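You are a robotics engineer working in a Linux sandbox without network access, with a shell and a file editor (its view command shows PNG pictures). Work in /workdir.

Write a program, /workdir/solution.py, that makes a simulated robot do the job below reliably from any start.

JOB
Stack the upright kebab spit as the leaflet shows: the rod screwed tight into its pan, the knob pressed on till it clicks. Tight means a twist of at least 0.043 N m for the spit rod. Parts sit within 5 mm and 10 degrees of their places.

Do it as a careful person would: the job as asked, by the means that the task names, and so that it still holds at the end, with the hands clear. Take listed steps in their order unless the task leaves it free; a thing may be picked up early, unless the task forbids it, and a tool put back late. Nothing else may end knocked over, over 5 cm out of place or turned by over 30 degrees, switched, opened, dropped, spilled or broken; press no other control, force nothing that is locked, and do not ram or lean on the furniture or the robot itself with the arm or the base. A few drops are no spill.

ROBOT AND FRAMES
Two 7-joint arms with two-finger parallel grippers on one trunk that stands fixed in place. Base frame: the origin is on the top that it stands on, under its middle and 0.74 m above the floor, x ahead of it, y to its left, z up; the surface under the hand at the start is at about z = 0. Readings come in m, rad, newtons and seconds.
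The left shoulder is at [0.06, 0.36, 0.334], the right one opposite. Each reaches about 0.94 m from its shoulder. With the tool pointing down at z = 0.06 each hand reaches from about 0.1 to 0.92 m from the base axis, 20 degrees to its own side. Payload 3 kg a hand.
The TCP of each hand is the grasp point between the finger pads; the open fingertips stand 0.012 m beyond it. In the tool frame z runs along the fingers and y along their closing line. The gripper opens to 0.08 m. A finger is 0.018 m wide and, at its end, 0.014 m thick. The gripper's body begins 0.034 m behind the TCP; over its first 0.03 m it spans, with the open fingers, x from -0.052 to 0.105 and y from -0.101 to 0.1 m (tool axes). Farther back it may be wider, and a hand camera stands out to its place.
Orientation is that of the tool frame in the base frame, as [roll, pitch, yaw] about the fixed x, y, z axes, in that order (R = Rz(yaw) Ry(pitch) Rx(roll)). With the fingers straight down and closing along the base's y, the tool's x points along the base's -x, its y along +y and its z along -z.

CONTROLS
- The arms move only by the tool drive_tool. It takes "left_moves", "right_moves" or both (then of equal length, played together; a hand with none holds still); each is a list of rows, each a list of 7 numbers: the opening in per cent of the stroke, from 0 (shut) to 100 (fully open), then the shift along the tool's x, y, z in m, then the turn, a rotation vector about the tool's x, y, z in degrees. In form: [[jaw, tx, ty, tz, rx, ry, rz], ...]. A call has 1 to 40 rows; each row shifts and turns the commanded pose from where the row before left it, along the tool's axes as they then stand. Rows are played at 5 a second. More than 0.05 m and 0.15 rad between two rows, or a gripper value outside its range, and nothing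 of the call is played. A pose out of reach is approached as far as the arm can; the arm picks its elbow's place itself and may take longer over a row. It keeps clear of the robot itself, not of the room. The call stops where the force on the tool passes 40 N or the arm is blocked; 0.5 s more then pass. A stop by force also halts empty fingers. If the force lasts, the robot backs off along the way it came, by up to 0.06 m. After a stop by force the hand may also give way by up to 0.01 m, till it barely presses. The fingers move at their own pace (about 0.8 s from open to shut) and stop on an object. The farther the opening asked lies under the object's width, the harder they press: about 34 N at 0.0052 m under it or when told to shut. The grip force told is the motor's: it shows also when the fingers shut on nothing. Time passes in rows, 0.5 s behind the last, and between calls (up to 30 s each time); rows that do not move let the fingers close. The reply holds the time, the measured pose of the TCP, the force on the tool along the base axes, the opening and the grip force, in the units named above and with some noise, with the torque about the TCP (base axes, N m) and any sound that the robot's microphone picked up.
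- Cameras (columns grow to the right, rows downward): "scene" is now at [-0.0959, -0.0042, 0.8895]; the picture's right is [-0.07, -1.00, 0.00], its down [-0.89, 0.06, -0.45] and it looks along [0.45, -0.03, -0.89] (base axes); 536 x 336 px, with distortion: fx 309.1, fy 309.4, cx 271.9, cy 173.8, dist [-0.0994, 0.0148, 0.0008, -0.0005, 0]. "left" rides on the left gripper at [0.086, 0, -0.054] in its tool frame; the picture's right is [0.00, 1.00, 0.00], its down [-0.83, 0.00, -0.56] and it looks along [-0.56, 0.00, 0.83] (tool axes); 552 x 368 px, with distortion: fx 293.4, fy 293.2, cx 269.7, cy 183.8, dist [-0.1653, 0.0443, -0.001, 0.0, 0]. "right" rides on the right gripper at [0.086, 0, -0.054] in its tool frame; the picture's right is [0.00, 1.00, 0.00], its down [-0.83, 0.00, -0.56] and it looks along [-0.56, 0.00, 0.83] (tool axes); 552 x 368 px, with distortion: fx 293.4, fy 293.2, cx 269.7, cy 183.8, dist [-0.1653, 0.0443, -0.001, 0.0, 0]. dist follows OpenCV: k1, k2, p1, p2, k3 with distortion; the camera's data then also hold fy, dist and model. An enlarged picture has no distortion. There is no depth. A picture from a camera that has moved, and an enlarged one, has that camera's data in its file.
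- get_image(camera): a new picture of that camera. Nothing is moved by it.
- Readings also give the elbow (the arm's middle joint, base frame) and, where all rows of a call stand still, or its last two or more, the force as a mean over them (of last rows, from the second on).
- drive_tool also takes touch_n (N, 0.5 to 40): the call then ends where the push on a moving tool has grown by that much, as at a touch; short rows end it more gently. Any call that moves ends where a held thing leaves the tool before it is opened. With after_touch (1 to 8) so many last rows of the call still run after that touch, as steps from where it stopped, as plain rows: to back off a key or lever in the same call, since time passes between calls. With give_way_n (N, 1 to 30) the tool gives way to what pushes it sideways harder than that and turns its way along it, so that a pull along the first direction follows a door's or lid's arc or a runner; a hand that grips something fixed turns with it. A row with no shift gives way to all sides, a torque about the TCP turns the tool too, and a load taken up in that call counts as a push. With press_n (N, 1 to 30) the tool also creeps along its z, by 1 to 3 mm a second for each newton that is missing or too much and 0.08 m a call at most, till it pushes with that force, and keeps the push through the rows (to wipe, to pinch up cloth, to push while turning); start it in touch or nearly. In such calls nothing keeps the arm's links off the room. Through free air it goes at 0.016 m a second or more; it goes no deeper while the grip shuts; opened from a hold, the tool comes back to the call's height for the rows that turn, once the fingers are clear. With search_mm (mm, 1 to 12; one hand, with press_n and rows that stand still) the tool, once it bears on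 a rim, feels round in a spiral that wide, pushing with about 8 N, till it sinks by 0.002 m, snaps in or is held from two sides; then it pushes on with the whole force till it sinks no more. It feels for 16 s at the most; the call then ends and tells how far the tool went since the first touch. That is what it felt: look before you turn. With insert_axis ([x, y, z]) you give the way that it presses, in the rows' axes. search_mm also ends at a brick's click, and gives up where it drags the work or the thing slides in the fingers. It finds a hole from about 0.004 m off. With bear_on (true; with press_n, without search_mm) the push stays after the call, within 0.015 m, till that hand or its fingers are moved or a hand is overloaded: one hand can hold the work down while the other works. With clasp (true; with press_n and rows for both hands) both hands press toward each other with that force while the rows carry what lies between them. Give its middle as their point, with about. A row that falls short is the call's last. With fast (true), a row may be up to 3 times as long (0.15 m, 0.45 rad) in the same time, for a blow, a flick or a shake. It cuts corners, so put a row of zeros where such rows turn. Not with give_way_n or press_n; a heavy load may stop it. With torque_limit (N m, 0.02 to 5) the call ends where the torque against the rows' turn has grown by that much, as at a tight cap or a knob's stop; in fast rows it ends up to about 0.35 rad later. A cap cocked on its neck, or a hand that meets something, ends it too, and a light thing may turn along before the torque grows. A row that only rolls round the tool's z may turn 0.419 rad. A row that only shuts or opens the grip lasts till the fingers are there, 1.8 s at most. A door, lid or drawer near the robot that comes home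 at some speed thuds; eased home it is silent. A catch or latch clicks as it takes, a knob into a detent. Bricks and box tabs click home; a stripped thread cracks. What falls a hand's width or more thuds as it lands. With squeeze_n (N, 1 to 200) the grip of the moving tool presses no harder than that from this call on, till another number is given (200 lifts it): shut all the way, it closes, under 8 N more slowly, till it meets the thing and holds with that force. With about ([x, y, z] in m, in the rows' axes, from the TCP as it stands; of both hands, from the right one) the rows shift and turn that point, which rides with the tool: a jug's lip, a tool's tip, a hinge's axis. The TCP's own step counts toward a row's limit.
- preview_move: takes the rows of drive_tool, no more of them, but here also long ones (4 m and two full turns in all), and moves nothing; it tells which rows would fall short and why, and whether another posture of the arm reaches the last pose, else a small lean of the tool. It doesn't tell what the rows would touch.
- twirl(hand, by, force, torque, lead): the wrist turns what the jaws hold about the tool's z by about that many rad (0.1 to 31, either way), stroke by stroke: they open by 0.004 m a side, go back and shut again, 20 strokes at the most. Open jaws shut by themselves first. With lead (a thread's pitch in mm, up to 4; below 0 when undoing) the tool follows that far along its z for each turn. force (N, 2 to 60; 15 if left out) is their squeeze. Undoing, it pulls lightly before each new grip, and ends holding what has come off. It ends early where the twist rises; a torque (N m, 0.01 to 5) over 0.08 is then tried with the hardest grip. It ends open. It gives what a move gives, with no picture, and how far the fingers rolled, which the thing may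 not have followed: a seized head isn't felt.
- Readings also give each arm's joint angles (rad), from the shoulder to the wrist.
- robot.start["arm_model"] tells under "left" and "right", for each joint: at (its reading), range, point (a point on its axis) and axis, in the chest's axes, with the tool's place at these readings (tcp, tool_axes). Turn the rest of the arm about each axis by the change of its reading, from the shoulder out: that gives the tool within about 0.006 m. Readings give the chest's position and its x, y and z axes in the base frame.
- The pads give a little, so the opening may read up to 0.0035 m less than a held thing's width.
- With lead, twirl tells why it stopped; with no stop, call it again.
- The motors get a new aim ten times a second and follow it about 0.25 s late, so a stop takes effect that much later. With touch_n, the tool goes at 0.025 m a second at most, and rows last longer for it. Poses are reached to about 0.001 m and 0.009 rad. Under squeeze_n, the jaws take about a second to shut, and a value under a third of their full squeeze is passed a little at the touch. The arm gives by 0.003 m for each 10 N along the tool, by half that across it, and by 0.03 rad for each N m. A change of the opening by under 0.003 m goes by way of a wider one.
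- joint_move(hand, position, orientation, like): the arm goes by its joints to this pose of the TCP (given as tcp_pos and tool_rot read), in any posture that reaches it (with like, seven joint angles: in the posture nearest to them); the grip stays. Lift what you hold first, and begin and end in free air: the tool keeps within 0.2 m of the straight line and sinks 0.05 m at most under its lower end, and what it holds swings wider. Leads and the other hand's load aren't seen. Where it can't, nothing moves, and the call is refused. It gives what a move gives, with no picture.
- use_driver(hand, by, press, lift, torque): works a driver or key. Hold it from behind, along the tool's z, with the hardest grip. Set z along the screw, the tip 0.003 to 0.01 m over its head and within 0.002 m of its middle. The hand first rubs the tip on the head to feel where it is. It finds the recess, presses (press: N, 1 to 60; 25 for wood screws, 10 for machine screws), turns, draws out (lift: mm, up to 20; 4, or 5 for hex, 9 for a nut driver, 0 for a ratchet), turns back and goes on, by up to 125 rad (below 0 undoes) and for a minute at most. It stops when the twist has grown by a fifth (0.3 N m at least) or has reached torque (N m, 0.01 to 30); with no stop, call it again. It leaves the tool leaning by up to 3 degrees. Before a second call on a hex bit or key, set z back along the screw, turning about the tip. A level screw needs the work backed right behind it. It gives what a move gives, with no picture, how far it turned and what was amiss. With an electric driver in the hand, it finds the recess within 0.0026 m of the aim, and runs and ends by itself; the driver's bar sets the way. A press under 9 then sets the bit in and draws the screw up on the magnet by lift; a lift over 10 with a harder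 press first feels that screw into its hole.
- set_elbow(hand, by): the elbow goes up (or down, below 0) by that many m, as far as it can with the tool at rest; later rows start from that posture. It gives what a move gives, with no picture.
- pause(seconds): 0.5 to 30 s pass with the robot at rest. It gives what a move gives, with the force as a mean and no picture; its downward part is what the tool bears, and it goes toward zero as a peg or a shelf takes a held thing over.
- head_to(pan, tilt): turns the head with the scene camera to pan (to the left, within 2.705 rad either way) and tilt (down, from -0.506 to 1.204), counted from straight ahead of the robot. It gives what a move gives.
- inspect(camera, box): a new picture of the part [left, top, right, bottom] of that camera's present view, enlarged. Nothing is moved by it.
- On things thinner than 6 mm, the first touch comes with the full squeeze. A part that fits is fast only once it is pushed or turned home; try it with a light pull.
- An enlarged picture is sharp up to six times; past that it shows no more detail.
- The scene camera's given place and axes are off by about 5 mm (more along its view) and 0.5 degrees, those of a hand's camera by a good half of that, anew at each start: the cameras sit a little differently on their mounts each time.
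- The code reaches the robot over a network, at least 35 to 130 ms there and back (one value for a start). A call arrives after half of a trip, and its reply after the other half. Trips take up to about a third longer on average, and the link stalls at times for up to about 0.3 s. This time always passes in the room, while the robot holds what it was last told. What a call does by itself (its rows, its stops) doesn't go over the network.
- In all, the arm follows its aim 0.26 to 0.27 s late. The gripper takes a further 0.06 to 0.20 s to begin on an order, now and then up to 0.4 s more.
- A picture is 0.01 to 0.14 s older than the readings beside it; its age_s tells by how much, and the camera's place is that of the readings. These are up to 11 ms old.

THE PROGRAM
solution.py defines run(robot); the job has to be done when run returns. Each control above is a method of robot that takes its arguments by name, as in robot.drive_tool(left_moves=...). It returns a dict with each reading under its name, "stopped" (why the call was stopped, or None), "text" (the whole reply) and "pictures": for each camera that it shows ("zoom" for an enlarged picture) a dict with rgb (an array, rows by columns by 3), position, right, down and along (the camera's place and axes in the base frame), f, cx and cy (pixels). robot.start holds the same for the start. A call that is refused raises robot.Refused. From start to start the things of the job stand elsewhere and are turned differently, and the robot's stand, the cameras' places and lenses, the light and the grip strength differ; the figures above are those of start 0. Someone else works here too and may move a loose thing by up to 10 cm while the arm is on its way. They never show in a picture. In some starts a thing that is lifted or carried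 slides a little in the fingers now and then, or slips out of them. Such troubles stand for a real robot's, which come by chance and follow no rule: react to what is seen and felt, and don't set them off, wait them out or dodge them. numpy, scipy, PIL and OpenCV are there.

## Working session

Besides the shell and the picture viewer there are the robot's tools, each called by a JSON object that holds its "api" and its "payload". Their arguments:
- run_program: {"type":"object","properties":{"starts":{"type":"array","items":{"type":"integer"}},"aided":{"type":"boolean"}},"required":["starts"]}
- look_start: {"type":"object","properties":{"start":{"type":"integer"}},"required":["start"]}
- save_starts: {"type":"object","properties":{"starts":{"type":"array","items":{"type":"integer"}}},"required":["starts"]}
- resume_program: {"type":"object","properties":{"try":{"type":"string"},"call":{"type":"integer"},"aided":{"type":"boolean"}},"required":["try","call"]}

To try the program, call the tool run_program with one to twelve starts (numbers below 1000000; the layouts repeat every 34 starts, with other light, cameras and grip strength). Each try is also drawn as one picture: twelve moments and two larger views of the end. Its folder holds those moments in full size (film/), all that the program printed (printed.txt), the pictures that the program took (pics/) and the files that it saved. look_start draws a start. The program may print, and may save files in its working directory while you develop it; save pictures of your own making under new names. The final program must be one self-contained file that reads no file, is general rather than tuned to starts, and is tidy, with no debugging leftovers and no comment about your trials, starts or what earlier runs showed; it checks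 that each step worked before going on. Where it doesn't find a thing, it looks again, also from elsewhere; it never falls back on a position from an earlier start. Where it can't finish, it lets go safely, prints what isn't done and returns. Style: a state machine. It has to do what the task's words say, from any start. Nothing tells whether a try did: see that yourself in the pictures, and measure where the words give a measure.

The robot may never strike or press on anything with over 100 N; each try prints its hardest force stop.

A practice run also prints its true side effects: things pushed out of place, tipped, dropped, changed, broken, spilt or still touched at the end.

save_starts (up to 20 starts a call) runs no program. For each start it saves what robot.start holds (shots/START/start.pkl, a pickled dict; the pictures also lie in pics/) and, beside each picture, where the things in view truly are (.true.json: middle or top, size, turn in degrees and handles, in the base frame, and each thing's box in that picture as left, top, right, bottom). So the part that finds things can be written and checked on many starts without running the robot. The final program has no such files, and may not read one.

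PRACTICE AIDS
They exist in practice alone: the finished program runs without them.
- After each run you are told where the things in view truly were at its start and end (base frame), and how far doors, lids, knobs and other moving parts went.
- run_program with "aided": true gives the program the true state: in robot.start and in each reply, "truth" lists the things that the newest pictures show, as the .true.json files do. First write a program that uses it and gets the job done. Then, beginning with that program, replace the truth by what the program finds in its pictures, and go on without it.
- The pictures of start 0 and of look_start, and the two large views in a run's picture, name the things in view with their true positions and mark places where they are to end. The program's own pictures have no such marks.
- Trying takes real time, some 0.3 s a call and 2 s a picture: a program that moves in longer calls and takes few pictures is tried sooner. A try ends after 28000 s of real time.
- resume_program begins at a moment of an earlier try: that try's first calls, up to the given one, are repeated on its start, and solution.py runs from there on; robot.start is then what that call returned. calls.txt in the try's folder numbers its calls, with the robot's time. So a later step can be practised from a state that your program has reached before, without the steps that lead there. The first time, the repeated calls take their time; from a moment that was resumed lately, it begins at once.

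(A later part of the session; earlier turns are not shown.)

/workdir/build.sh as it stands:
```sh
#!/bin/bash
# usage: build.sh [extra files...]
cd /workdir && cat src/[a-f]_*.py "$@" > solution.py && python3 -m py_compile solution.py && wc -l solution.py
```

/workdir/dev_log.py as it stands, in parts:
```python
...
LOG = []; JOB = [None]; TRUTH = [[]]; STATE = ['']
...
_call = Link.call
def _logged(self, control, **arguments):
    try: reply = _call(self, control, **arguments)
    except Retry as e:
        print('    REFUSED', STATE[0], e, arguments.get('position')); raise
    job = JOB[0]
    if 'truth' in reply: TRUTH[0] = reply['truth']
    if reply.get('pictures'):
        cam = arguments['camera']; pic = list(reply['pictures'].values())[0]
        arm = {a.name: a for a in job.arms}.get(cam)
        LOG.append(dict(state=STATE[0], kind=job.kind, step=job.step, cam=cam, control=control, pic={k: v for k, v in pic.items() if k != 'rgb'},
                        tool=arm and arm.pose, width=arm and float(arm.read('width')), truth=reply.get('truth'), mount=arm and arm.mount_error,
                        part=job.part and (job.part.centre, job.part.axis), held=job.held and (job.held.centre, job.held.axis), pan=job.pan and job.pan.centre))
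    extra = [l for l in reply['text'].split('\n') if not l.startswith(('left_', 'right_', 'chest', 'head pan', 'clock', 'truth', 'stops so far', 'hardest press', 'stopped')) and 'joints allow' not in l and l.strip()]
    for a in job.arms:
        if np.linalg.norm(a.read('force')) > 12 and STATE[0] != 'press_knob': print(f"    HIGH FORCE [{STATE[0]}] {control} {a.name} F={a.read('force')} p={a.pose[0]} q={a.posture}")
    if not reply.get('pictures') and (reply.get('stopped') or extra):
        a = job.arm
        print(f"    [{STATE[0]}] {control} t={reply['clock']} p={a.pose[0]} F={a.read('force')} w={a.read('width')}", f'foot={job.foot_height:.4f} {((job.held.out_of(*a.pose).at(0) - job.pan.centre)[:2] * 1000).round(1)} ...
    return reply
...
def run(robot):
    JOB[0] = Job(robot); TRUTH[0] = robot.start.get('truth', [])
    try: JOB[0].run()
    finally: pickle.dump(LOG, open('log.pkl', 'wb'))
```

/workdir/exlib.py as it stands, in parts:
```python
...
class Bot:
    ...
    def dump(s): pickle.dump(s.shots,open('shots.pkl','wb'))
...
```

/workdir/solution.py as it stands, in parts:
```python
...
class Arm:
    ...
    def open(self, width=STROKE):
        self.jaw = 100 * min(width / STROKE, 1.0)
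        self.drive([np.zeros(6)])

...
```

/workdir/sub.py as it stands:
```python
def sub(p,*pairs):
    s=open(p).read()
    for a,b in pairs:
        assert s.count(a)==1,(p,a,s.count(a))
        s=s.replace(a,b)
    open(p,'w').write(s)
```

{"api": "run_program", "payload": {"starts": [2064,2065,2066,2067,2068,2069,2070,2071,2072,2073]}}

```text
start 2064: the program ran to its end; ended at 687 s after 324 calls; force stops 0; side effects: none; picture: runs/075_start2064/film.png
truly, at the start (base frame, m): spit drip pan middle [0.283, 0.041, 0.01], turned -93.0 degrees; onion slice middle [0.468, -0.336, 0.007], turned -9.0 degrees; kefta patty middle [0.424, 0.423, 0.009], turned 15.0 degrees; tomato slice middle [0.126, -0.064, 0.006], turned -169.0 degrees; kefta patty middle [0.253, 0.268, 0.017], turned -169.0 degrees; zucchini slice middle [0.309, -0.355, 0.007], turned -58.0 degrees; kefta patty middle [0.542, 0.286, 0.009], turned 161.0 degrees; lemon slice middle [0.108, -0.237, 0.006], turned 125.0 degrees; spit rod middle [0.313, 0.348, 0.075], turned -94.0 degrees; spit knob middle [0.438, -0.201, 0.015], turned -4.0 degrees; leaflet middle [0.569, 0.01, 0.133], turned -90.0 degrees; rod holder middle [0.313, 0.348, 0.02], turned -94.0 degrees; meat board middle [0.285, 0.224, 0.004], turned -98.0 degrees; vegetable board middle [0.29, -0.22, 0.004], turned -90.0 degrees
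truly, at the end (base frame, m): spit drip pan middle [0.283, 0.041, 0.01], turned -93.0 degrees; onion slice middle [0.282, 0.042, 0.027], turned 61.0 degrees; kefta patty middle [0.283, 0.04, 0.073], turned -5.0 degrees; tomato slice middle [0.283, 0.042, 0.058], turned -169.0 degrees; kefta patty middle [0.283, 0.042, 0.043], turned 161.0 degrees; zucchini slice middle [0.282, 0.041, 0.088], turned -37.0 degrees; kefta patty middle [0.282, 0.042, 0.104], turned 31.0 degrees; lemon slice middle [0.283, 0.041, 0.119], turned 65.0 degrees; spit knob middle [0.283, 0.041, 0.145], turned 7.0 degrees; second left window handle middle [0.729, -0.414, 0.637], turned to 0.0 degrees (shut 0.0, open 90.0); second left window sash middle [0.803, -0.161, 0.775], turned to 0.0 degrees (shut 0.0, open 80.0)
truly, parts that move: second left window sash turns from 0 (shut) to 80 (open) degrees: 0 at the start, 0 to 0 on the way, 0 at the end; second left window handle turns from 0 (shut) to 90 (open) degrees: 0 at the start, 0 to 0 on the way, 0 at the end
The spit is stacked.

start 2065: the program ran to its end; ended at 739 s after 366 calls; force stops 0; side effects: none; picture: runs/075_start2065/film.png
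truly, at the start (base frame, m): spit drip pan middle [0.338, 0.022, 0.01], turned -90.0 degrees; onion slice middle [0.196, -0.317, 0.007], turned 85.0 degrees; kefta patty middle [0.505, 0.321, 0.009], turned 95.0 degrees; tomato slice middle [0.417, -0.335, 0.013], turned -175.0 degrees; kefta patty middle [0.279, 0.175, 0.017], turned -174.0 degrees; zucchini slice middle [0.154, 0.057, 0.007], turned 168.0 degrees; kefta patty middle [0.416, 0.179, 0.017], turned 14.0 degrees; lemon slice middle [0.354, -0.151, 0.014], turned 95.0 degrees; spit rod middle [0.31, 0.31, 0.075], turned -105.0 degrees; spit knob middle [0.523, -0.211, 0.015], turned 176.0 degrees; leaflet middle [0.62, 0.039, 0.133], turned -91.0 degrees; rod holder middle [0.31, 0.31, 0.02], turned -105.0 degrees; meat board middle [0.346, 0.195, 0.004], turned -88.0 degrees
truly, at the end (base frame, m): spit drip pan middle [0.337, 0.021, 0.01], turned -90.0 degrees; onion slice middle [0.336, 0.021, 0.027], turned 78.0 degrees; kefta patty middle [0.338, 0.022, 0.104], turned 65.0 degrees; tomato slice middle [0.337, 0.021, 0.058], turned -102.0 degrees; kefta patty middle [0.338, 0.021, 0.073], turned -174.0 degrees; zucchini slice middle [0.337, 0.022, 0.088], turned 45.0 degrees; kefta patty middle [0.336, 0.021, 0.043], turned 18.0 degrees; lemon slice middle [0.337, 0.021, 0.119], turned 114.0 degrees; spit rod middle [0.337, 0.021, 0.078], turned 128.0 degrees; spit knob middle [0.337, 0.021, 0.145], turned -82.0 degrees; second left window handle middle [0.779, -0.414, 0.637], turned to 0.0 degrees (shut 0.0, open 90.0); window sash middle [0.217, 0.703, 0.775], turned to 0.0 degrees (shut 0.0, open 80.0)
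truly, parts that move: window sash turns from 0 (shut) to 80 (open) degrees: 0 at the start, 0 to 0 on the way, 0 at the end; second left window sash turns from 0 (shut) to 80 (open) degrees: 0 at the start, 0 to 0 on the way, 0 at the end; second left window handle turns from 0 (shut) to 90 (open) degrees: 0 at the start, 0 to 0 on the way, 0 at the end
rod: stopped in row 7 (right hand): the held thing left the tool; the commanded pose is now the measured one
rod: it is not on the spit
The spit is stacked.

start 2066: the program ran to its end; ended at 632 s after 310 calls; force stops 0; side effects: none; picture: runs/075_start2066/film.png
truly, at the start (base frame, m): spit drip pan middle [0.201, 0.013, 0.01], turned 88.0 degrees; onion slice middle [0.184, -0.216, 0.007], turned 168.0 degrees; kefta patty middle [0.172, 0.244, 0.009], turned 4.0 degrees; tomato slice middle [0.421, -0.339, 0.014], turned -132.0 degrees; kefta patty middle [0.311, 0.188, 0.017], turned 80.0 degrees; zucchini slice middle [0.328, -0.31, 0.015], turned -59.0 degrees; kefta patty middle [0.341, -0.075, 0.009], turned -172.0 degrees; lemon slice middle [0.377, 0.024, 0.006], turned 52.0 degrees; spit rod middle [0.43, 0.298, 0.075], turned -76.0 degrees; spit knob middle [0.483, -0.183, 0.015], turned 80.0 degrees; leaflet middle [0.619, -0.04, 0.133], turned -90.0 degrees; meat board middle [0.37, 0.18, 0.004], turned -90.0 degrees; rod holder middle [0.43, 0.298, 0.02], turned -76.0 degrees; vegetable board middle [0.342, -0.254, 0.004], turned -90.0 degrees
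truly, at the end (base frame, m): spit drip pan middle [0.201, 0.012, 0.01], turned 88.0 degrees; onion slice middle [0.201, 0.013, 0.027], turned 168.0 degrees; kefta patty middle [0.201, 0.011, 0.104], turned 54.0 degrees; tomato slice middle [0.201, 0.013, 0.058], turned -133.0 degrees; kefta patty middle [0.2, 0.012, 0.073], turned 90.0 degrees; zucchini slice middle [0.202, 0.012, 0.088], turned -49.0 degrees; kefta patty middle [0.201, 0.012, 0.043], turned 179.0 degrees; lemon slice middle [0.2, 0.012, 0.119], turned 63.0 degrees; spit rod middle [0.201, 0.012, 0.078], turned -121.0 degrees; spit knob middle [0.201, 0.012, 0.145], turned 118.0 degrees; window sash middle [0.217, 0.653, 0.775], turned to 0.0 degrees (shut 0.0, open 80.0); second left window handle middle [0.779, -0.464, 0.637], turned to 0.0 degrees (shut 0.0, open 90.0); second left window sash middle [0.853, -0.211, 0.775], turned to 0.0 degrees (shut 0.0, open 80.0)
truly, parts that move: window sash turns from 0 (shut) to 80 (open) degrees: 0 at the start, 0 to 0 on the way, 0 at the end; second left window sash turns from 0 (shut) to 80 (open) degrees: 0 at the start, 0 to 0 on the way, 0 at the end; second left window handle turns from 0 (shut) to 90 (open) degrees: 0 at the start, 0 to 0 on the way, 0 at the end
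The spit is stacked.

start 2067: the program ran to its end; ended at 948 s after 527 calls; force stops 0; side effects: none; picture: runs/075_start2067/film.png
truly, at the start (base frame, m): spit drip pan middle [0.173, 0.169, 0.01], turned 136.0 degrees; onion slice middle [0.466, -0.176, 0.012], turned 29.0 degrees; tomato slice middle [0.157, -0.005, 0.006], turned 69.0 degrees; kefta patty middle [0.548, 0.458, 0.009], turned -91.0 degrees; zucchini slice middle [0.177, -0.148, 0.007], turned 174.0 degrees; kefta patty middle [0.396, 0.38, 0.017], turned -29.0 degrees; lemon slice middle [0.406, -0.007, 0.014], turned 56.0 degrees; spit rod middle [0.365, 0.512, 0.075], turned -92.0 degrees; spit knob middle [0.431, 0.063, 0.015], turned -16.0 degrees; leaflet middle [0.623, 0.147, 0.133], turned -91.0 degrees; vegetable board middle [0.355, -0.105, 0.004], turned -90.0 degrees; rod holder middle [0.365, 0.512, 0.02], turned -92.0 degrees; meat board middle [0.37, 0.38, 0.004], turned -90.0 degrees; lamb kebab middle [0.335, -0.288, 0.017], turned -2.0 degrees; skewer rest middle [0.545, -0.37, 0.031], turned -90.0 degrees; skewer rest middle [0.505, -0.37, 0.031], turned -90.0 degrees
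truly, at the end (base frame, m): spit drip pan middle [0.175, 0.167, 0.01], turned 136.0 degrees; onion slice middle [0.174, 0.167, 0.027], turned 126.0 degrees; kefta patty middle [0.175, 0.167, 0.104], turned 105.0 degrees; tomato slice middle [0.175, 0.168, 0.058], turned 69.0 degrees; kefta patty middle [0.174, 0.167, 0.073], turned 129.0 degrees; zucchini slice middle [0.176, 0.167, 0.088], turned -157.0 degrees; kefta patty middle [0.174, 0.167, 0.043], turned -8.0 degrees; lemon slice middle [0.174, 0.168, 0.119], turned 97.0 degrees; spit rod middle [0.175, 0.167, 0.078], turned -4.0 degrees; spit knob middle [0.175, 0.167, 0.145], turned 54.0 degrees; second left window handle middle [0.779, -0.264, 0.637], turned to 0.0 degrees (shut 0.0, open 90.0)
truly, parts that move: second left window sash turns from 0 (shut) to 80 (open) degrees: 0 at the start, 0 to 0 on the way, 0 at the end; second left window handle turns from 0 (shut) to 90 (open) degrees: 0 at the start, 0 to 0 on the way, 0 at the end
rod: joint_move was refused: it found no way there; nothing moved
rod: joint_move was refused: it found no way there; nothing moved
rod: joint_move was refused: it found no way there; nothing moved
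rod: stopped (left hand): the arm was blocked (arm near the robot's body); the commanded pose is now the measured one
rod: joint_move was refused: it found no way there; nothing moved
rod: joint_move was refused: it found no way there; nothing moved
The spit is stacked.

start 2068: the program ran to its end; ended at 714 s after 362 calls; force stops 0; side effects: none; picture: runs/075_start2068/film.png
truly, at the start (base frame, m): spit drip pan middle [0.382, -0.018, 0.01], turned -110.0 degrees; onion slice middle [0.247, -0.404, 0.007], turned -104.0 degrees; kefta patty middle [0.506, 0.282, 0.009], turned 5.0 degrees; tomato slice middle [0.169, -0.049, 0.006], turned -137.0 degrees; kefta patty middle [0.239, 0.305, 0.009], turned 137.0 degrees; zucchini slice middle [0.167, -0.182, 0.007], turned -54.0 degrees; kefta patty middle [0.323, 0.42, 0.009], turned 32.0 degrees; lemon slice middle [0.3, -0.273, 0.014], turned 80.0 degrees; spit rod middle [0.397, 0.288, 0.075], turned -82.0 degrees; spit knob middle [0.483, -0.22, 0.015], turned -80.0 degrees; leaflet middle [0.628, -0.036, 0.133], turned -90.0 degrees; meat board middle [0.37, 0.18, 0.004], turned -90.0 degrees; rod holder middle [0.397, 0.288, 0.02], turned -82.0 degrees
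truly, at the end (base frame, m): spit drip pan middle [0.382, -0.018, 0.01], turned -110.0 degrees; onion slice middle [0.381, -0.019, 0.027], turned 126.0 degrees; kefta patty middle [0.381, -0.018, 0.043], turned -35.0 degrees; tomato slice middle [0.382, -0.018, 0.058], turned -97.0 degrees; kefta patty middle [0.382, -0.017, 0.073], turned 108.0 degrees; zucchini slice middle [0.383, -0.018, 0.088], turned -3.0 degrees; kefta patty middle [0.381, -0.017, 0.104], turned -28.0 degrees; lemon slice middle [0.381, -0.018, 0.119], turned 80.0 degrees; spit rod middle [0.382, -0.018, 0.078], turned -115.0 degrees; spit knob middle [0.382, -0.018, 0.145], turned -100.0 degrees; window sash middle [0.217, 0.653, 0.775], turned to 0.0 degrees (shut 0.0, open 80.0); second left window handle middle [0.779, -0.464, 0.637], turned to 0.0 degrees (shut 0.0, open 90.0); second left window sash middle [0.853, -0.211, 0.775], turned to 0.0 degrees (shut 0.0, open 80.0)
truly, parts that move: window sash turns from 0 (shut) to 80 (open) degrees: 0 at the start, 0 to 0 on the way, 0 at the end; second left window sash turns from 0 (shut) to 80 (open) degrees: 0 at the start, 0 to 0 on the way, 0 at the end; second left window handle turns from 0 (shut) to 90 (open) degrees: 0 at the start, 0 to 0 on the way, 0 at the end
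onion: the fingers do not get down to it
The spit is stacked.

start 2069: the program ran to its end; ended at 728 s after 373 calls; force stops 0; side effects: none; picture: runs/075_start2069/film.png
truly, at the start (base frame, m): spit drip pan middle [0.345, -0.051, 0.01], turned -95.0 degrees; onion slice middle [0.309, -0.337, 0.015], turned 174.0 degrees; kefta patty middle [0.117, 0.011, 0.009], turned -5.0 degrees; tomato slice middle [0.295, -0.225, 0.014], turned -103.0 degrees; kefta patty middle [0.166, 0.215, 0.009], turned -136.0 degrees; zucchini slice middle [0.159, -0.163, 0.007], turned -136.0 degrees; kefta patty middle [0.509, 0.315, 0.009], turned -74.0 degrees; lemon slice middle [0.397, -0.403, 0.006], turned -114.0 degrees; spit rod middle [0.382, 0.324, 0.075], turned -104.0 degrees; spit knob middle [0.359, 0.081, 0.015], turned -154.0 degrees; leaflet middle [0.619, -0.04, 0.133], turned -90.0 degrees; rod holder middle [0.382, 0.324, 0.02], turned -104.0 degrees; meat board middle [0.37, 0.18, 0.004], turned -90.0 degrees; vegetable board middle [0.34, -0.27, 0.004], turned -90.0 degrees
truly, at the end (base frame, m): spit drip pan middle [0.345, -0.052, 0.01], turned -95.0 degrees; onion slice middle [0.344, -0.052, 0.027], turned -175.0 degrees; kefta patty middle [0.345, -0.053, 0.104], turned 165.0 degrees; tomato slice middle [0.345, -0.052, 0.058], turned -73.0 degrees; kefta patty middle [0.345, -0.053, 0.073], turned -155.0 degrees; zucchini slice middle [0.344, -0.052, 0.088], turned -127.0 degrees; kefta patty middle [0.344, -0.052, 0.043], turned -144.0 degrees; lemon slice middle [0.345, -0.052, 0.119], turned -65.0 degrees; spit rod middle [0.345, -0.052, 0.078], turned -160.0 degrees; spit knob middle [0.345, -0.052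, 0.145], turned -162.0 degrees; window sash middle [0.217, 0.653, 0.775], turned to 0.0 degrees (shut 0.0, open 80.0); second left window handle middle [0.779, -0.465, 0.637], turned to 0.0 degrees (shut 0.0, open 90.0); second left window sash middle [0.853, -0.211, 0.775], turned to 0.0 degrees (shut 0.0, open 80.0)
truly, parts that move: window sash turns from 0 (shut) to 80 (open) degrees: 0 at the start, 0 to 0 on the way, 0 at the end; second left window sash turns from 0 (shut) to 80 (open) degrees: 0 at the start, 0 to 0 on the way, 0 at the end; second left window handle turns from 0 (shut) to 90 (open) degrees: 0 at the start, 0 to 0 on the way, 0 at the end
patty: stopped in row 2 (left hand): the arm was blocked (arm near the robot's body); the commanded pose is now the measured one
patty: stopped in row 2 (left hand): the arm was blocked (arm near the robot's body); the commanded pose is now the measured one
The spit is stacked.

start 2070: the program ran to its end; ended at 742 s after 372 calls; force stops 0; side effects: none; picture: runs/075_start2070/film.png
truly, at the start (base frame, m): spit drip pan middle [0.297, -0.008, 0.01], turned -85.0 degrees; onion slice middle [0.289, -0.199, 0.015], turned -75.0 degrees; kefta patty middle [0.099, 0.156, 0.014], turned -63.0 degrees; tomato slice middle [0.148, -0.128, 0.006], turned 83.0 degrees; kefta patty middle [0.228, 0.329, 0.009], turned 29.0 degrees; zucchini slice middle [0.06, -0.136, 0.007], turned 156.0 degrees; kefta patty middle [0.527, 0.309, 0.009], turned -156.0 degrees; lemon slice middle [0.414, -0.218, 0.011], turned -175.0 degrees; spit rod middle [0.357, 0.335, 0.075], turned -91.0 degrees; spit knob middle [0.119, -0.008, 0.015], turned 134.0 degrees; leaflet middle [0.569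, 0.01, 0.133], turned -89.0 degrees; rod holder middle [0.357, 0.335, 0.02], turned -91.0 degrees; meat board middle [0.223, 0.201, 0.004], turned -102.0 degrees
truly, at the end (base frame, m): spit drip pan middle [0.297, -0.007, 0.01], turned -85.0 degrees; onion slice middle [0.296, -0.007, 0.027], turned -78.0 degrees; kefta patty middle [0.295, -0.006, 0.073], turned -170.0 degrees; tomato slice middle [0.295, -0.007, 0.058], turned 130.0 degrees; kefta patty middle [0.297, -0.006, 0.104], turned 90.0 degrees; zucchini slice middle [0.296, -0.007, 0.088], turned -124.0 degrees; kefta patty middle [0.296, -0.007, 0.043], turned 102.0 degrees; lemon slice middle [0.296, -0.006, 0.119], turned -118.0 degrees; spit rod middle [0.297, -0.007, 0.078], turned -116.0 degrees; spit knob middle [0.297, -0.007, 0.145], turned -178.0 degrees; second left window handle middle [0.729, -0.414, 0.637], turned to 0.0 degrees (shut 0.0, open 90.0); second left window sash middle [0.803, -0.161, 0.775], turned to 0.0 degrees (shut 0.0, open 80.0)
truly, parts that move: second left window sash turns from 0 (shut) to 80 (open) degrees: 0 at the start, 0 to 0 on the way, 0 at the end; second left window handle turns from 0 (shut) to 90 (open) degrees: 0 at the start, 0 to 0 on the way, 0 at the end
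The spit is stacked.

start 2071: the program ran to its end; ended at 686 s after 321 calls; force stops 0; side effects: none; picture: runs/075_start2071/film.png
truly, at the start (base frame, m): spit drip pan middle [0.242, -0.019, 0.01], turned 55.0 degrees; onion slice middle [0.502, -0.393, 0.007], turned -111.0 degrees; kefta patty middle [0.354, 0.214, 0.017], turned -112.0 degrees; tomato slice middle [0.448, -0.09, 0.006], turned -61.0 degrees; kefta patty middle [0.424, 0.084, 0.009], turned 20.0 degrees; zucchini slice middle [0.363, -0.241, 0.015], turned -22.0 degrees; kefta patty middle [0.524, 0.256, 0.013], turned -1.0 degrees; lemon slice middle [0.192, -0.333, 0.006], turned -60.0 degrees; spit rod middle [0.38, 0.322, 0.075], turned -116.0 degrees; spit knob middle [0.461, -0.017, 0.015], turned 131.0 degrees; leaflet middle [0.619, -0.04, 0.133], turned -90.0 degrees; rod holder middle [0.38, 0.322, 0.02], turned -116.0 degrees; meat board middle [0.365, 0.194, 0.004], turned -90.0 degrees; vegetable board middle [0.359, -0.317, 0.004], turned -78.0 degrees
truly, at the end (base frame, m): spit drip pan middle [0.242, -0.02, 0.01], turned 55.0 degrees; onion slice middle [0.242, -0.021, 0.027], turned -51.0 degrees; kefta patty middle [0.242, -0.019, 0.073], turned -101.0 degrees; tomato slice middle [0.243, -0.02, 0.058], turned -33.0 degrees; kefta patty middle [0.242, -0.02, 0.043], turned 21.0 degrees; zucchini slice middle [0.243, -0.019, 0.088], turned 8.0 degrees; kefta patty middle [0.241, -0.019, 0.104], turned -146.0 degrees; lemon slice middle [0.242, -0.02, 0.119], turned -110.0 degrees; spit rod middle [0.242, -0.02, 0.078], turned -111.0 degrees; spit knob middle [0.242, -0.02, 0.145], turned 101.0 degrees; window sash middle [0.217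, 0.653, 0.775], turned to 0.0 degrees (shut 0.0, open 80.0); second left window handle middle [0.779, -0.465, 0.637], turned to 0.0 degrees (shut 0.0, open 90.0); second left window sash middle [0.853, -0.211, 0.775], turned to 0.0 degrees (shut 0.0, open 80.0)
truly, parts that move: window sash turns from 0 (shut) to 80 (open) degrees: 0 at the start, 0 to 0 on the way, 0 at the end; second left window sash turns from 0 (shut) to 80 (open) degrees: 0 at the start, 0 to 0 on the way, 0 at the end; second left window handle turns from 0 (shut) to 90 (open) degrees: 0 at the start, 0 to 0 on the way, 0 at the end
The spit is stacked.

start 2072: the program ran to its end; ended at 706 s after 360 calls; force stops 0; side effects: none; picture: runs/075_start2072/film.png
truly, at the start (base frame, m): spit drip pan middle [0.323, -0.03, 0.01], turned -87.0 degrees; onion slice middle [0.436, -0.36, 0.015], turned 89.0 degrees; kefta patty middle [0.512, 0.403, 0.009], turned -32.0 degrees; tomato slice middle [0.411, -0.189, 0.012], turned -92.0 degrees; kefta patty middle [0.382, 0.377, 0.009], turned -143.0 degrees; zucchini slice middle [0.282, -0.367, 0.015], turned 73.0 degrees; kefta patty middle [0.554, 0.256, 0.009], turned -133.0 degrees; lemon slice middle [0.13, -0.225, 0.006], turned -161.0 degrees; spit rod middle [0.234, 0.333, 0.075], turned -72.0 degrees; spit knob middle [0.15, -0.02, 0.015], turned 10.0 degrees; leaflet middle [0.621, -0.027, 0.133], turned -91.0 degrees; meat board middle [0.37, 0.18, 0.004], turned -90.0 degrees; vegetable board middle [0.355, -0.285, 0.004], turned -97.0 degrees; rod holder middle [0.234, 0.333, 0.02], turned -72.0 degrees
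truly, at the end (base frame, m): spit drip pan middle [0.323, -0.03, 0.01], turned -87.0 degrees; onion slice middle [0.323, -0.03, 0.027], turned 141.0 degrees; kefta patty middle [0.324, -0.029, 0.073], turned -92.0 degrees; tomato slice middle [0.322, -0.029, 0.058], turned 136.0 degrees; kefta patty middle [0.323, -0.031, 0.043], turned 91.0 degrees; zucchini slice middle [0.323, -0.029, 0.088], turned 67.0 degrees; kefta patty middle [0.324, -0.029, 0.104], turned 167.0 degrees; lemon slice middle [0.323, -0.03, 0.119], turned -133.0 degrees; spit rod middle [0.323, -0.03, 0.078], turned -57.0 degrees; spit knob middle [0.323, -0.03, 0.145], turned 101.0 degrees; window sash middle [0.217, 0.653, 0.775], turned to 0.0 degrees (shut 0.0, open 80.0); second left window handle middle [0.779, -0.465, 0.637], turned to 0.0 degrees (shut 0.0, open 90.0); second left window sash middle [0.853, -0.211, 0.775], turned to 0.0 degrees (shut 0.0, open 80.0)
truly, parts that move: window sash turns from 0 (shut) to 80 (open) degrees: 0 at the start, 0 to 0 on the way, 0 at the end; second left window sash turns from 0 (shut) to 80 (open) degrees: 0 at the start, 0 to 0 on the way, 0 at the end; second left window handle turns from 0 (shut) to 90 (open) degrees: 0 at the start, 0 to 0 on the way, 0 at the end
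tomato: it is not where it seemed to be
The spit is stacked.

start 2073: the program ran to its end; ended at 619 s after 313 calls; force stops 0; side effects: none; picture: runs/075_start2073/film.png
truly, at the start (base frame, m): spit drip pan middle [0.305, -0.005, 0.01], turned -4.0 degrees; onion slice middle [0.489, -0.409, 0.007], turned 78.0 degrees; kefta patty middle [0.307, 0.156, 0.017], turned -52.0 degrees; tomato slice middle [0.275, -0.159, 0.012], turned 50.0 degrees; kefta patty middle [0.46, 0.235, 0.014], turned -168.0 degrees; zucchini slice middle [0.36, -0.3, 0.015], turned 170.0 degrees; kefta patty middle [0.456, 0.096, 0.014], turned 54.0 degrees; lemon slice middle [0.145, -0.125, 0.006], turned 177.0 degrees; spit rod middle [0.338, 0.299, 0.075], turned -92.0 degrees; spit knob middle [0.476, -0.2, 0.015], turned -2.0 degrees; leaflet middle [0.613, -0.059, 0.133], turned -90.0 degrees; meat board middle [0.356, 0.164, 0.004], turned -89.0 degrees; rod holder middle [0.338, 0.299, 0.02], turned -92.0 degrees; vegetable board middle [0.339, -0.268, 0.004], turned -91.0 degrees
truly, at the end (base frame, m): spit drip pan middle [0.305, -0.006, 0.01], turned -4.0 degrees; onion slice middle [0.304, -0.005, 0.027], turned 150.0 degrees; kefta patty middle [0.305, -0.006, 0.043], turned -12.0 degrees; tomato slice middle [0.303, -0.005, 0.058], turned -26.0 degrees; kefta patty middle [0.304, -0.006, 0.104], turned 130.0 degrees; zucchini slice middle [0.304, -0.006, 0.088], turned 160.0 degrees; kefta patty middle [0.303, -0.005, 0.073], turned 64.0 degrees; lemon slice middle [0.304, -0.006, 0.119], turned -39.0 degrees; spit knob middle [0.305, -0.006, 0.145], turned 23.0 degrees; window sash middle [0.217, 0.653, 0.775], turned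 to 0.0 degrees (shut 0.0, open 80.0); second left window handle middle [0.779, -0.465, 0.637], turned to 0.0 degrees (shut 0.0, open 90.0); second left window sash middle [0.853, -0.211, 0.775], turned to 0.0 degrees (shut 0.0, open 80.0)
truly, parts that move: window sash turns from 0 (shut) to 80 (open) degrees: 0 at the start, 0 to 0 on the way, 0 at the end; second left window sash turns from 0 (shut) to 80 (open) degrees: 0 at the start, 0 to 0 on the way, 0 at the end; second left window handle turns from 0 (shut) to 90 (open) degrees: 0 at the start, 0 to 0 on the way, 0 at the end
The spit is stacked.
```

```bash
cd /workdir
python3 - <<'EOF'
from sub import sub
sub('dev_log.py',
("""def _logged(self, control, **arguments):
    try: reply = _call(self, control, **arguments)
    except Retry as e:
""","""MOVES = []
def _logged(self, control, **arguments):
    Q = lambda: [np.array(self.readings[f'{h}_joint angles']) for h in ('left', 'right')]
    m = dict(state=STATE[0], kind=JOB[0].kind, control=control, args=arguments, before=Q(), t=self.readings['clock'])
    if control in ('joint_move', 'drive_tool', 'twirl'): MOVES.append(m)
    try:
        reply = _call(self, control, **arguments); m.update(after=Q(), stopped=reply.get('stopped'), width=[self.readings[f'{h}_width'] for h in ('left', 'right')], force=[self.readings[f'{h}_force'] for h in ('left', 'right')])
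    except Retry as e:
        m.update(refused=str(e))
"""),
("finally: pickle.dump(LOG, open('log.pkl', 'wb'))","finally: pickle.dump(LOG, open('log.pkl', 'wb')); pickle.dump(MOVES, open('moves.pkl', 'wb'))"))
EOF
./build.sh dev_log.py; cat runs/075_start2067/printed.txt | head -20
```

```text
1808 solution.py
rod: joint_move was refused: it found no way there; nothing moved
rod: joint_move was refused: it found no way there; nothing moved
rod: joint_move was refused: it found no way there; nothing moved
rod: stopped (left hand): the arm was blocked (arm near the robot's body); the commanded pose is now the measured one
rod: joint_move was refused: it found no way there; nothing moved
rod: joint_move was refused: it found no way there; nothing moved
The spit is stacked.
```

{"api": "run_program", "payload": {"starts": [2067,2069,2068,2001], "aided": true}}

```text
start 2067: the program ran to its end; ended at 891 s after 445 calls; force stops 0; side effects: none; picture: runs/076_start2067/film.png
truly, at the start (base frame, m): spit drip pan middle [0.173, 0.169, 0.01], turned 136.0 degrees; onion slice middle [0.466, -0.176, 0.012], turned 29.0 degrees; tomato slice middle [0.157, -0.005, 0.006], turned 69.0 degrees; kefta patty middle [0.548, 0.458, 0.009], turned -91.0 degrees; zucchini slice middle [0.177, -0.148, 0.007], turned 174.0 degrees; kefta patty middle [0.396, 0.38, 0.017], turned -29.0 degrees; lemon slice middle [0.406, -0.007, 0.014], turned 56.0 degrees; spit rod middle [0.365, 0.512, 0.075], turned -92.0 degrees; spit knob middle [0.431, 0.063, 0.015], turned -16.0 degrees; leaflet middle [0.623, 0.147, 0.133], turned -91.0 degrees; vegetable board middle [0.355, -0.105, 0.004], turned -90.0 degrees; rod holder middle [0.365, 0.512,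 0.02], turned -92.0 degrees; meat board middle [0.37, 0.38, 0.004], turned -90.0 degrees; lamb kebab middle [0.335, -0.288, 0.017], turned -2.0 degrees; skewer rest middle [0.545, -0.37, 0.031], turned -90.0 degrees; skewer rest middle [0.505, -0.37, 0.031], turned -90.0 degrees
truly, at the end (base frame, m): spit drip pan middle [0.173, 0.168, 0.01], turned 136.0 degrees; onion slice middle [0.173, 0.168, 0.027], turned -3.0 degrees; kefta patty middle [0.173, 0.169, 0.104], turned 74.0 degrees; tomato slice middle [0.174, 0.168, 0.058], turned 69.0 degrees; kefta patty middle [0.173, 0.168, 0.073], turned 129.0 degrees; zucchini slice middle [0.173, 0.168, 0.088], turned -156.0 degrees; kefta patty middle [0.174, 0.168, 0.043], turned -8.0 degrees; lemon slice middle [0.173, 0.168, 0.119], turned 97.0 degrees; spit rod middle [0.173, 0.168, 0.078], turned 51.0 degrees; spit knob middle [0.173, 0.168, 0.145], turned 153.0 degrees; second left window handle middle [0.779, -0.264, 0.637], turned to 0.0 degrees (shut 0.0, open 90.0)
truly, parts that move: second left window sash turns from 0 (shut) to 80 (open) degrees: 0 at the start, 0 to 0 on the way, 0 at the end; second left window handle turns from 0 (shut) to 90 (open) degrees: 0 at the start, 0 to 0 on the way, 0 at the end
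rod: joint_move was refused: it found no way there; nothing moved
knob: it is not where it seemed to be
The spit is stacked.

start 2069: the program ran to its end; ended at 763 s after 390 calls; force stops 0; side effects: none; picture: runs/076_start2069/film.png
truly, at the start (base frame, m): spit drip pan middle [0.345, -0.051, 0.01], turned -95.0 degrees; onion slice middle [0.309, -0.337, 0.015], turned 174.0 degrees; kefta patty middle [0.117, 0.011, 0.009], turned -5.0 degrees; tomato slice middle [0.295, -0.225, 0.014], turned -103.0 degrees; kefta patty middle [0.166, 0.215, 0.009], turned -136.0 degrees; zucchini slice middle [0.159, -0.163, 0.007], turned -136.0 degrees; kefta patty middle [0.509, 0.315, 0.009], turned -74.0 degrees; lemon slice middle [0.397, -0.403, 0.006], turned -114.0 degrees; spit rod middle [0.382, 0.324, 0.075], turned -104.0 degrees; spit knob middle [0.359, 0.081, 0.015], turned -154.0 degrees; leaflet middle [0.619, -0.04, 0.133], turned -90.0 degrees; rod holder middle [0.382, 0.324, 0.02], turned -104.0 degrees; meat board middle [0.37, 0.18, 0.004], turned -90.0 degrees; vegetable board middle [0.34, -0.27, 0.004], turned -90.0 degrees
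truly, at the end (base frame, m): spit drip pan middle [0.344, -0.052, 0.01], turned -95.0 degrees; onion slice middle [0.343, -0.052, 0.027], turned -175.0 degrees; kefta patty middle [0.343, -0.051, 0.104], turned 165.0 degrees; tomato slice middle [0.343, -0.051, 0.058], turned -74.0 degrees; kefta patty middle [0.343, -0.052, 0.073], turned -156.0 degrees; zucchini slice middle [0.343, -0.052, 0.088], turned -127.0 degrees; kefta patty middle [0.343, -0.051, 0.043], turned -134.0 degrees; lemon slice middle [0.344, -0.052, 0.119], turned -64.0 degrees; spit rod middle [0.344, -0.052, 0.078], turned 45.0 degrees; spit knob middle [0.344, -0.052, 0.145], turned -136.0 degrees; window sash middle [0.217, 0.653, 0.775], turned to 0.0 degrees (shut 0.0, open 80.0); second left window handle middle [0.779, -0.465, 0.637], turned to 0.0 degrees (shut 0.0, open 90.0); second left window sash middle [0.853, -0.211, 0.775], turned to 0.0 degrees (shut 0.0, open 80.0)
truly, parts that move: window sash turns from 0 (shut) to 80 (open) degrees: 0 at the start, 0 to 0 on the way, 0 at the end; second left window sash turns from 0 (shut) to 80 (open) degrees: 0 at the start, 0 to 0 on the way, 0 at the end; second left window handle turns from 0 (shut) to 90 (open) degrees: 0 at the start, 0 to 0 on the way, 0 at the end
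patty: stopped in row 2 (left hand): the arm was blocked (arm near the robot's body); the commanded pose is no
patty: stopped in row 2 (left hand): the arm was blocked (arm near the robot's body); the commanded pose is no
knob: it is not where it seemed to be
The spit is stacked.

start 2068: the program ran to its end; ended at 722 s after 368 calls; force stops 0; side effects: none; picture: runs/076_start2068/film.png
truly, at the start (base frame, m): spit drip pan middle [0.382, -0.018, 0.01], turned -110.0 degrees; onion slice middle [0.247, -0.404, 0.007], turned -104.0 degrees; kefta patty middle [0.506, 0.282, 0.009], turned 5.0 degrees; tomato slice middle [0.169, -0.049, 0.006], turned -137.0 degrees; kefta patty middle [0.239, 0.305, 0.009], turned 137.0 degrees; zucchini slice middle [0.167, -0.182, 0.007], turned -54.0 degrees; kefta patty middle [0.323, 0.42, 0.009], turned 32.0 degrees; lemon slice middle [0.3, -0.273, 0.014], turned 80.0 degrees; spit rod middle [0.397, 0.288, 0.075], turned -82.0 degrees; spit knob middle [0.483, -0.22, 0.015], turned -80.0 degrees; leaflet middle [0.628, -0.036, 0.133], turned -90.0 degrees; meat board middle [0.37, 0.18, 0.004], turned -90.0 degrees; rod holder middle [0.397, 0.288, 0.02], turned -82.0 degrees
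truly, at the end (base frame, m): spit drip pan middle [0.382, -0.018, 0.01], turned -110.0 degrees; onion slice middle [0.382, -0.018, 0.027], turned 126.0 degrees; kefta patty middle [0.381, -0.018, 0.043], turned -35.0 degrees; tomato slice middle [0.382, -0.018, 0.058], turned -98.0 degrees; kefta patty middle [0.383, -0.018, 0.104], turned 107.0 degrees; zucchini slice middle [0.381, -0.019, 0.088], turned -33.0 degrees; kefta patty middle [0.381, -0.018, 0.073], turned -28.0 degrees; lemon slice middle [0.382, -0.017, 0.119], turned 100.0 degrees; spit rod middle [0.382, -0.018, 0.078], turned -125.0 degrees; spit knob middle [0.382, -0.018, 0.145], turned -102.0 degrees; window sash middle [0.217, 0.653, 0.775], turned to 0.0 degrees (shut 0.0, open 80.0); second left window handle middle [0.779, -0.464, 0.637], turned to 0.0 degrees (shut 0.0, open 90.0); second left window sash middle [0.853, -0.211, 0.775], turned to 0.0 degrees (shut 0.0, open 80.0)
truly, parts that move: window sash turns from 0 (shut) to 80 (open) degrees: 0 at the start, 0 to 0 on the way, 0 at the end; second left window sash turns from 0 (shut) to 80 (open) degrees: 0 at the start, 0 to 0 on the way, 0 at the end; second left window handle turns from 0 (shut) to 90 (open) degrees: 0 at the start, 0 to 0 on the way, 0 at the end
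onion: the fingers do not get down to it
The spit is stacked.

start 2001: the program ran to its end; ended at 685 s after 345 calls; force stops 0; side effects: none; picture: runs/076_start2001/film.png
truly, at the start (base frame, m): spit drip pan middle [0.345, -0.051, 0.01], turned -95.0 degrees; onion slice middle [0.309, -0.337, 0.015], turned 174.0 degrees; kefta patty middle [0.117, 0.011, 0.009], turned -5.0 degrees; tomato slice middle [0.295, -0.225, 0.014], turned -103.0 degrees; kefta patty middle [0.166, 0.215, 0.009], turned -136.0 degrees; zucchini slice middle [0.16, -0.162, 0.007], turned -136.0 degrees; kefta patty middle [0.509, 0.315, 0.009], turned -74.0 degrees; lemon slice middle [0.397, -0.403, 0.006], turned -114.0 degrees; spit rod middle [0.382, 0.324, 0.075], turned -104.0 degrees; spit knob middle [0.359, 0.081, 0.015], turned -154.0 degrees; leaflet middle [0.619, -0.04, 0.133], turned -90.0 degrees; rod holder middle [0.382, 0.324, 0.02], turned -104.0 degrees; meat board middle [0.37, 0.18, 0.004], turned -90.0 degrees; vegetable board middle [0.34, -0.27, 0.004], turned -90.0 degrees
truly, at the end (base frame, m): spit drip pan middle [0.342, -0.053, 0.01], turned -95.0 degrees; onion slice middle [0.343, -0.053, 0.027], turned -167.0 degrees; kefta patty middle [0.342, -0.053, 0.104], turned -175.0 degrees; tomato slice middle [0.342, -0.053, 0.058], turned -74.0 degrees; kefta patty middle [0.342, -0.054, 0.043], turned -156.0 degrees; zucchini slice middle [0.341, -0.052, 0.088], turned -98.0 degrees; kefta patty middle [0.343, -0.052, 0.073], turned -133.0 degrees; lemon slice middle [0.342, -0.053, 0.119], turned -64.0 degrees; spit rod middle [0.342, -0.053, 0.078], turned 52.0 degrees; spit knob middle [0.342, -0.053,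 0.145], turned -164.0 degrees; window sash middle [0.217, 0.653, 0.775], turned to 0.0 degrees (shut 0.0, open 80.0); second left window handle middle [0.779, -0.464, 0.637], turned to 0.0 degrees (shut 0.0, open 90.0); second left window sash middle [0.853, -0.211, 0.775], turned to 0.0 degrees (shut 0.0, open 80.0)
truly, parts that move: window sash turns from 0 (shut) to 80 (open) degrees: 0 at the start, 0 to 0 on the way, 0 at the end; second left window sash turns from 0 (shut) to 80 (open) degrees: 0 at the start, 0 to 0 on the way, 0 at the end; second left window handle turns from 0 (shut) to 90 (open) degrees: 0 at the start, 0 to 0 on the way, 0 at the end
patty: stopped in row 2 (left hand): the arm was blocked (arm near the robot's body); the commanded pose is no
The spit is stacked.
```

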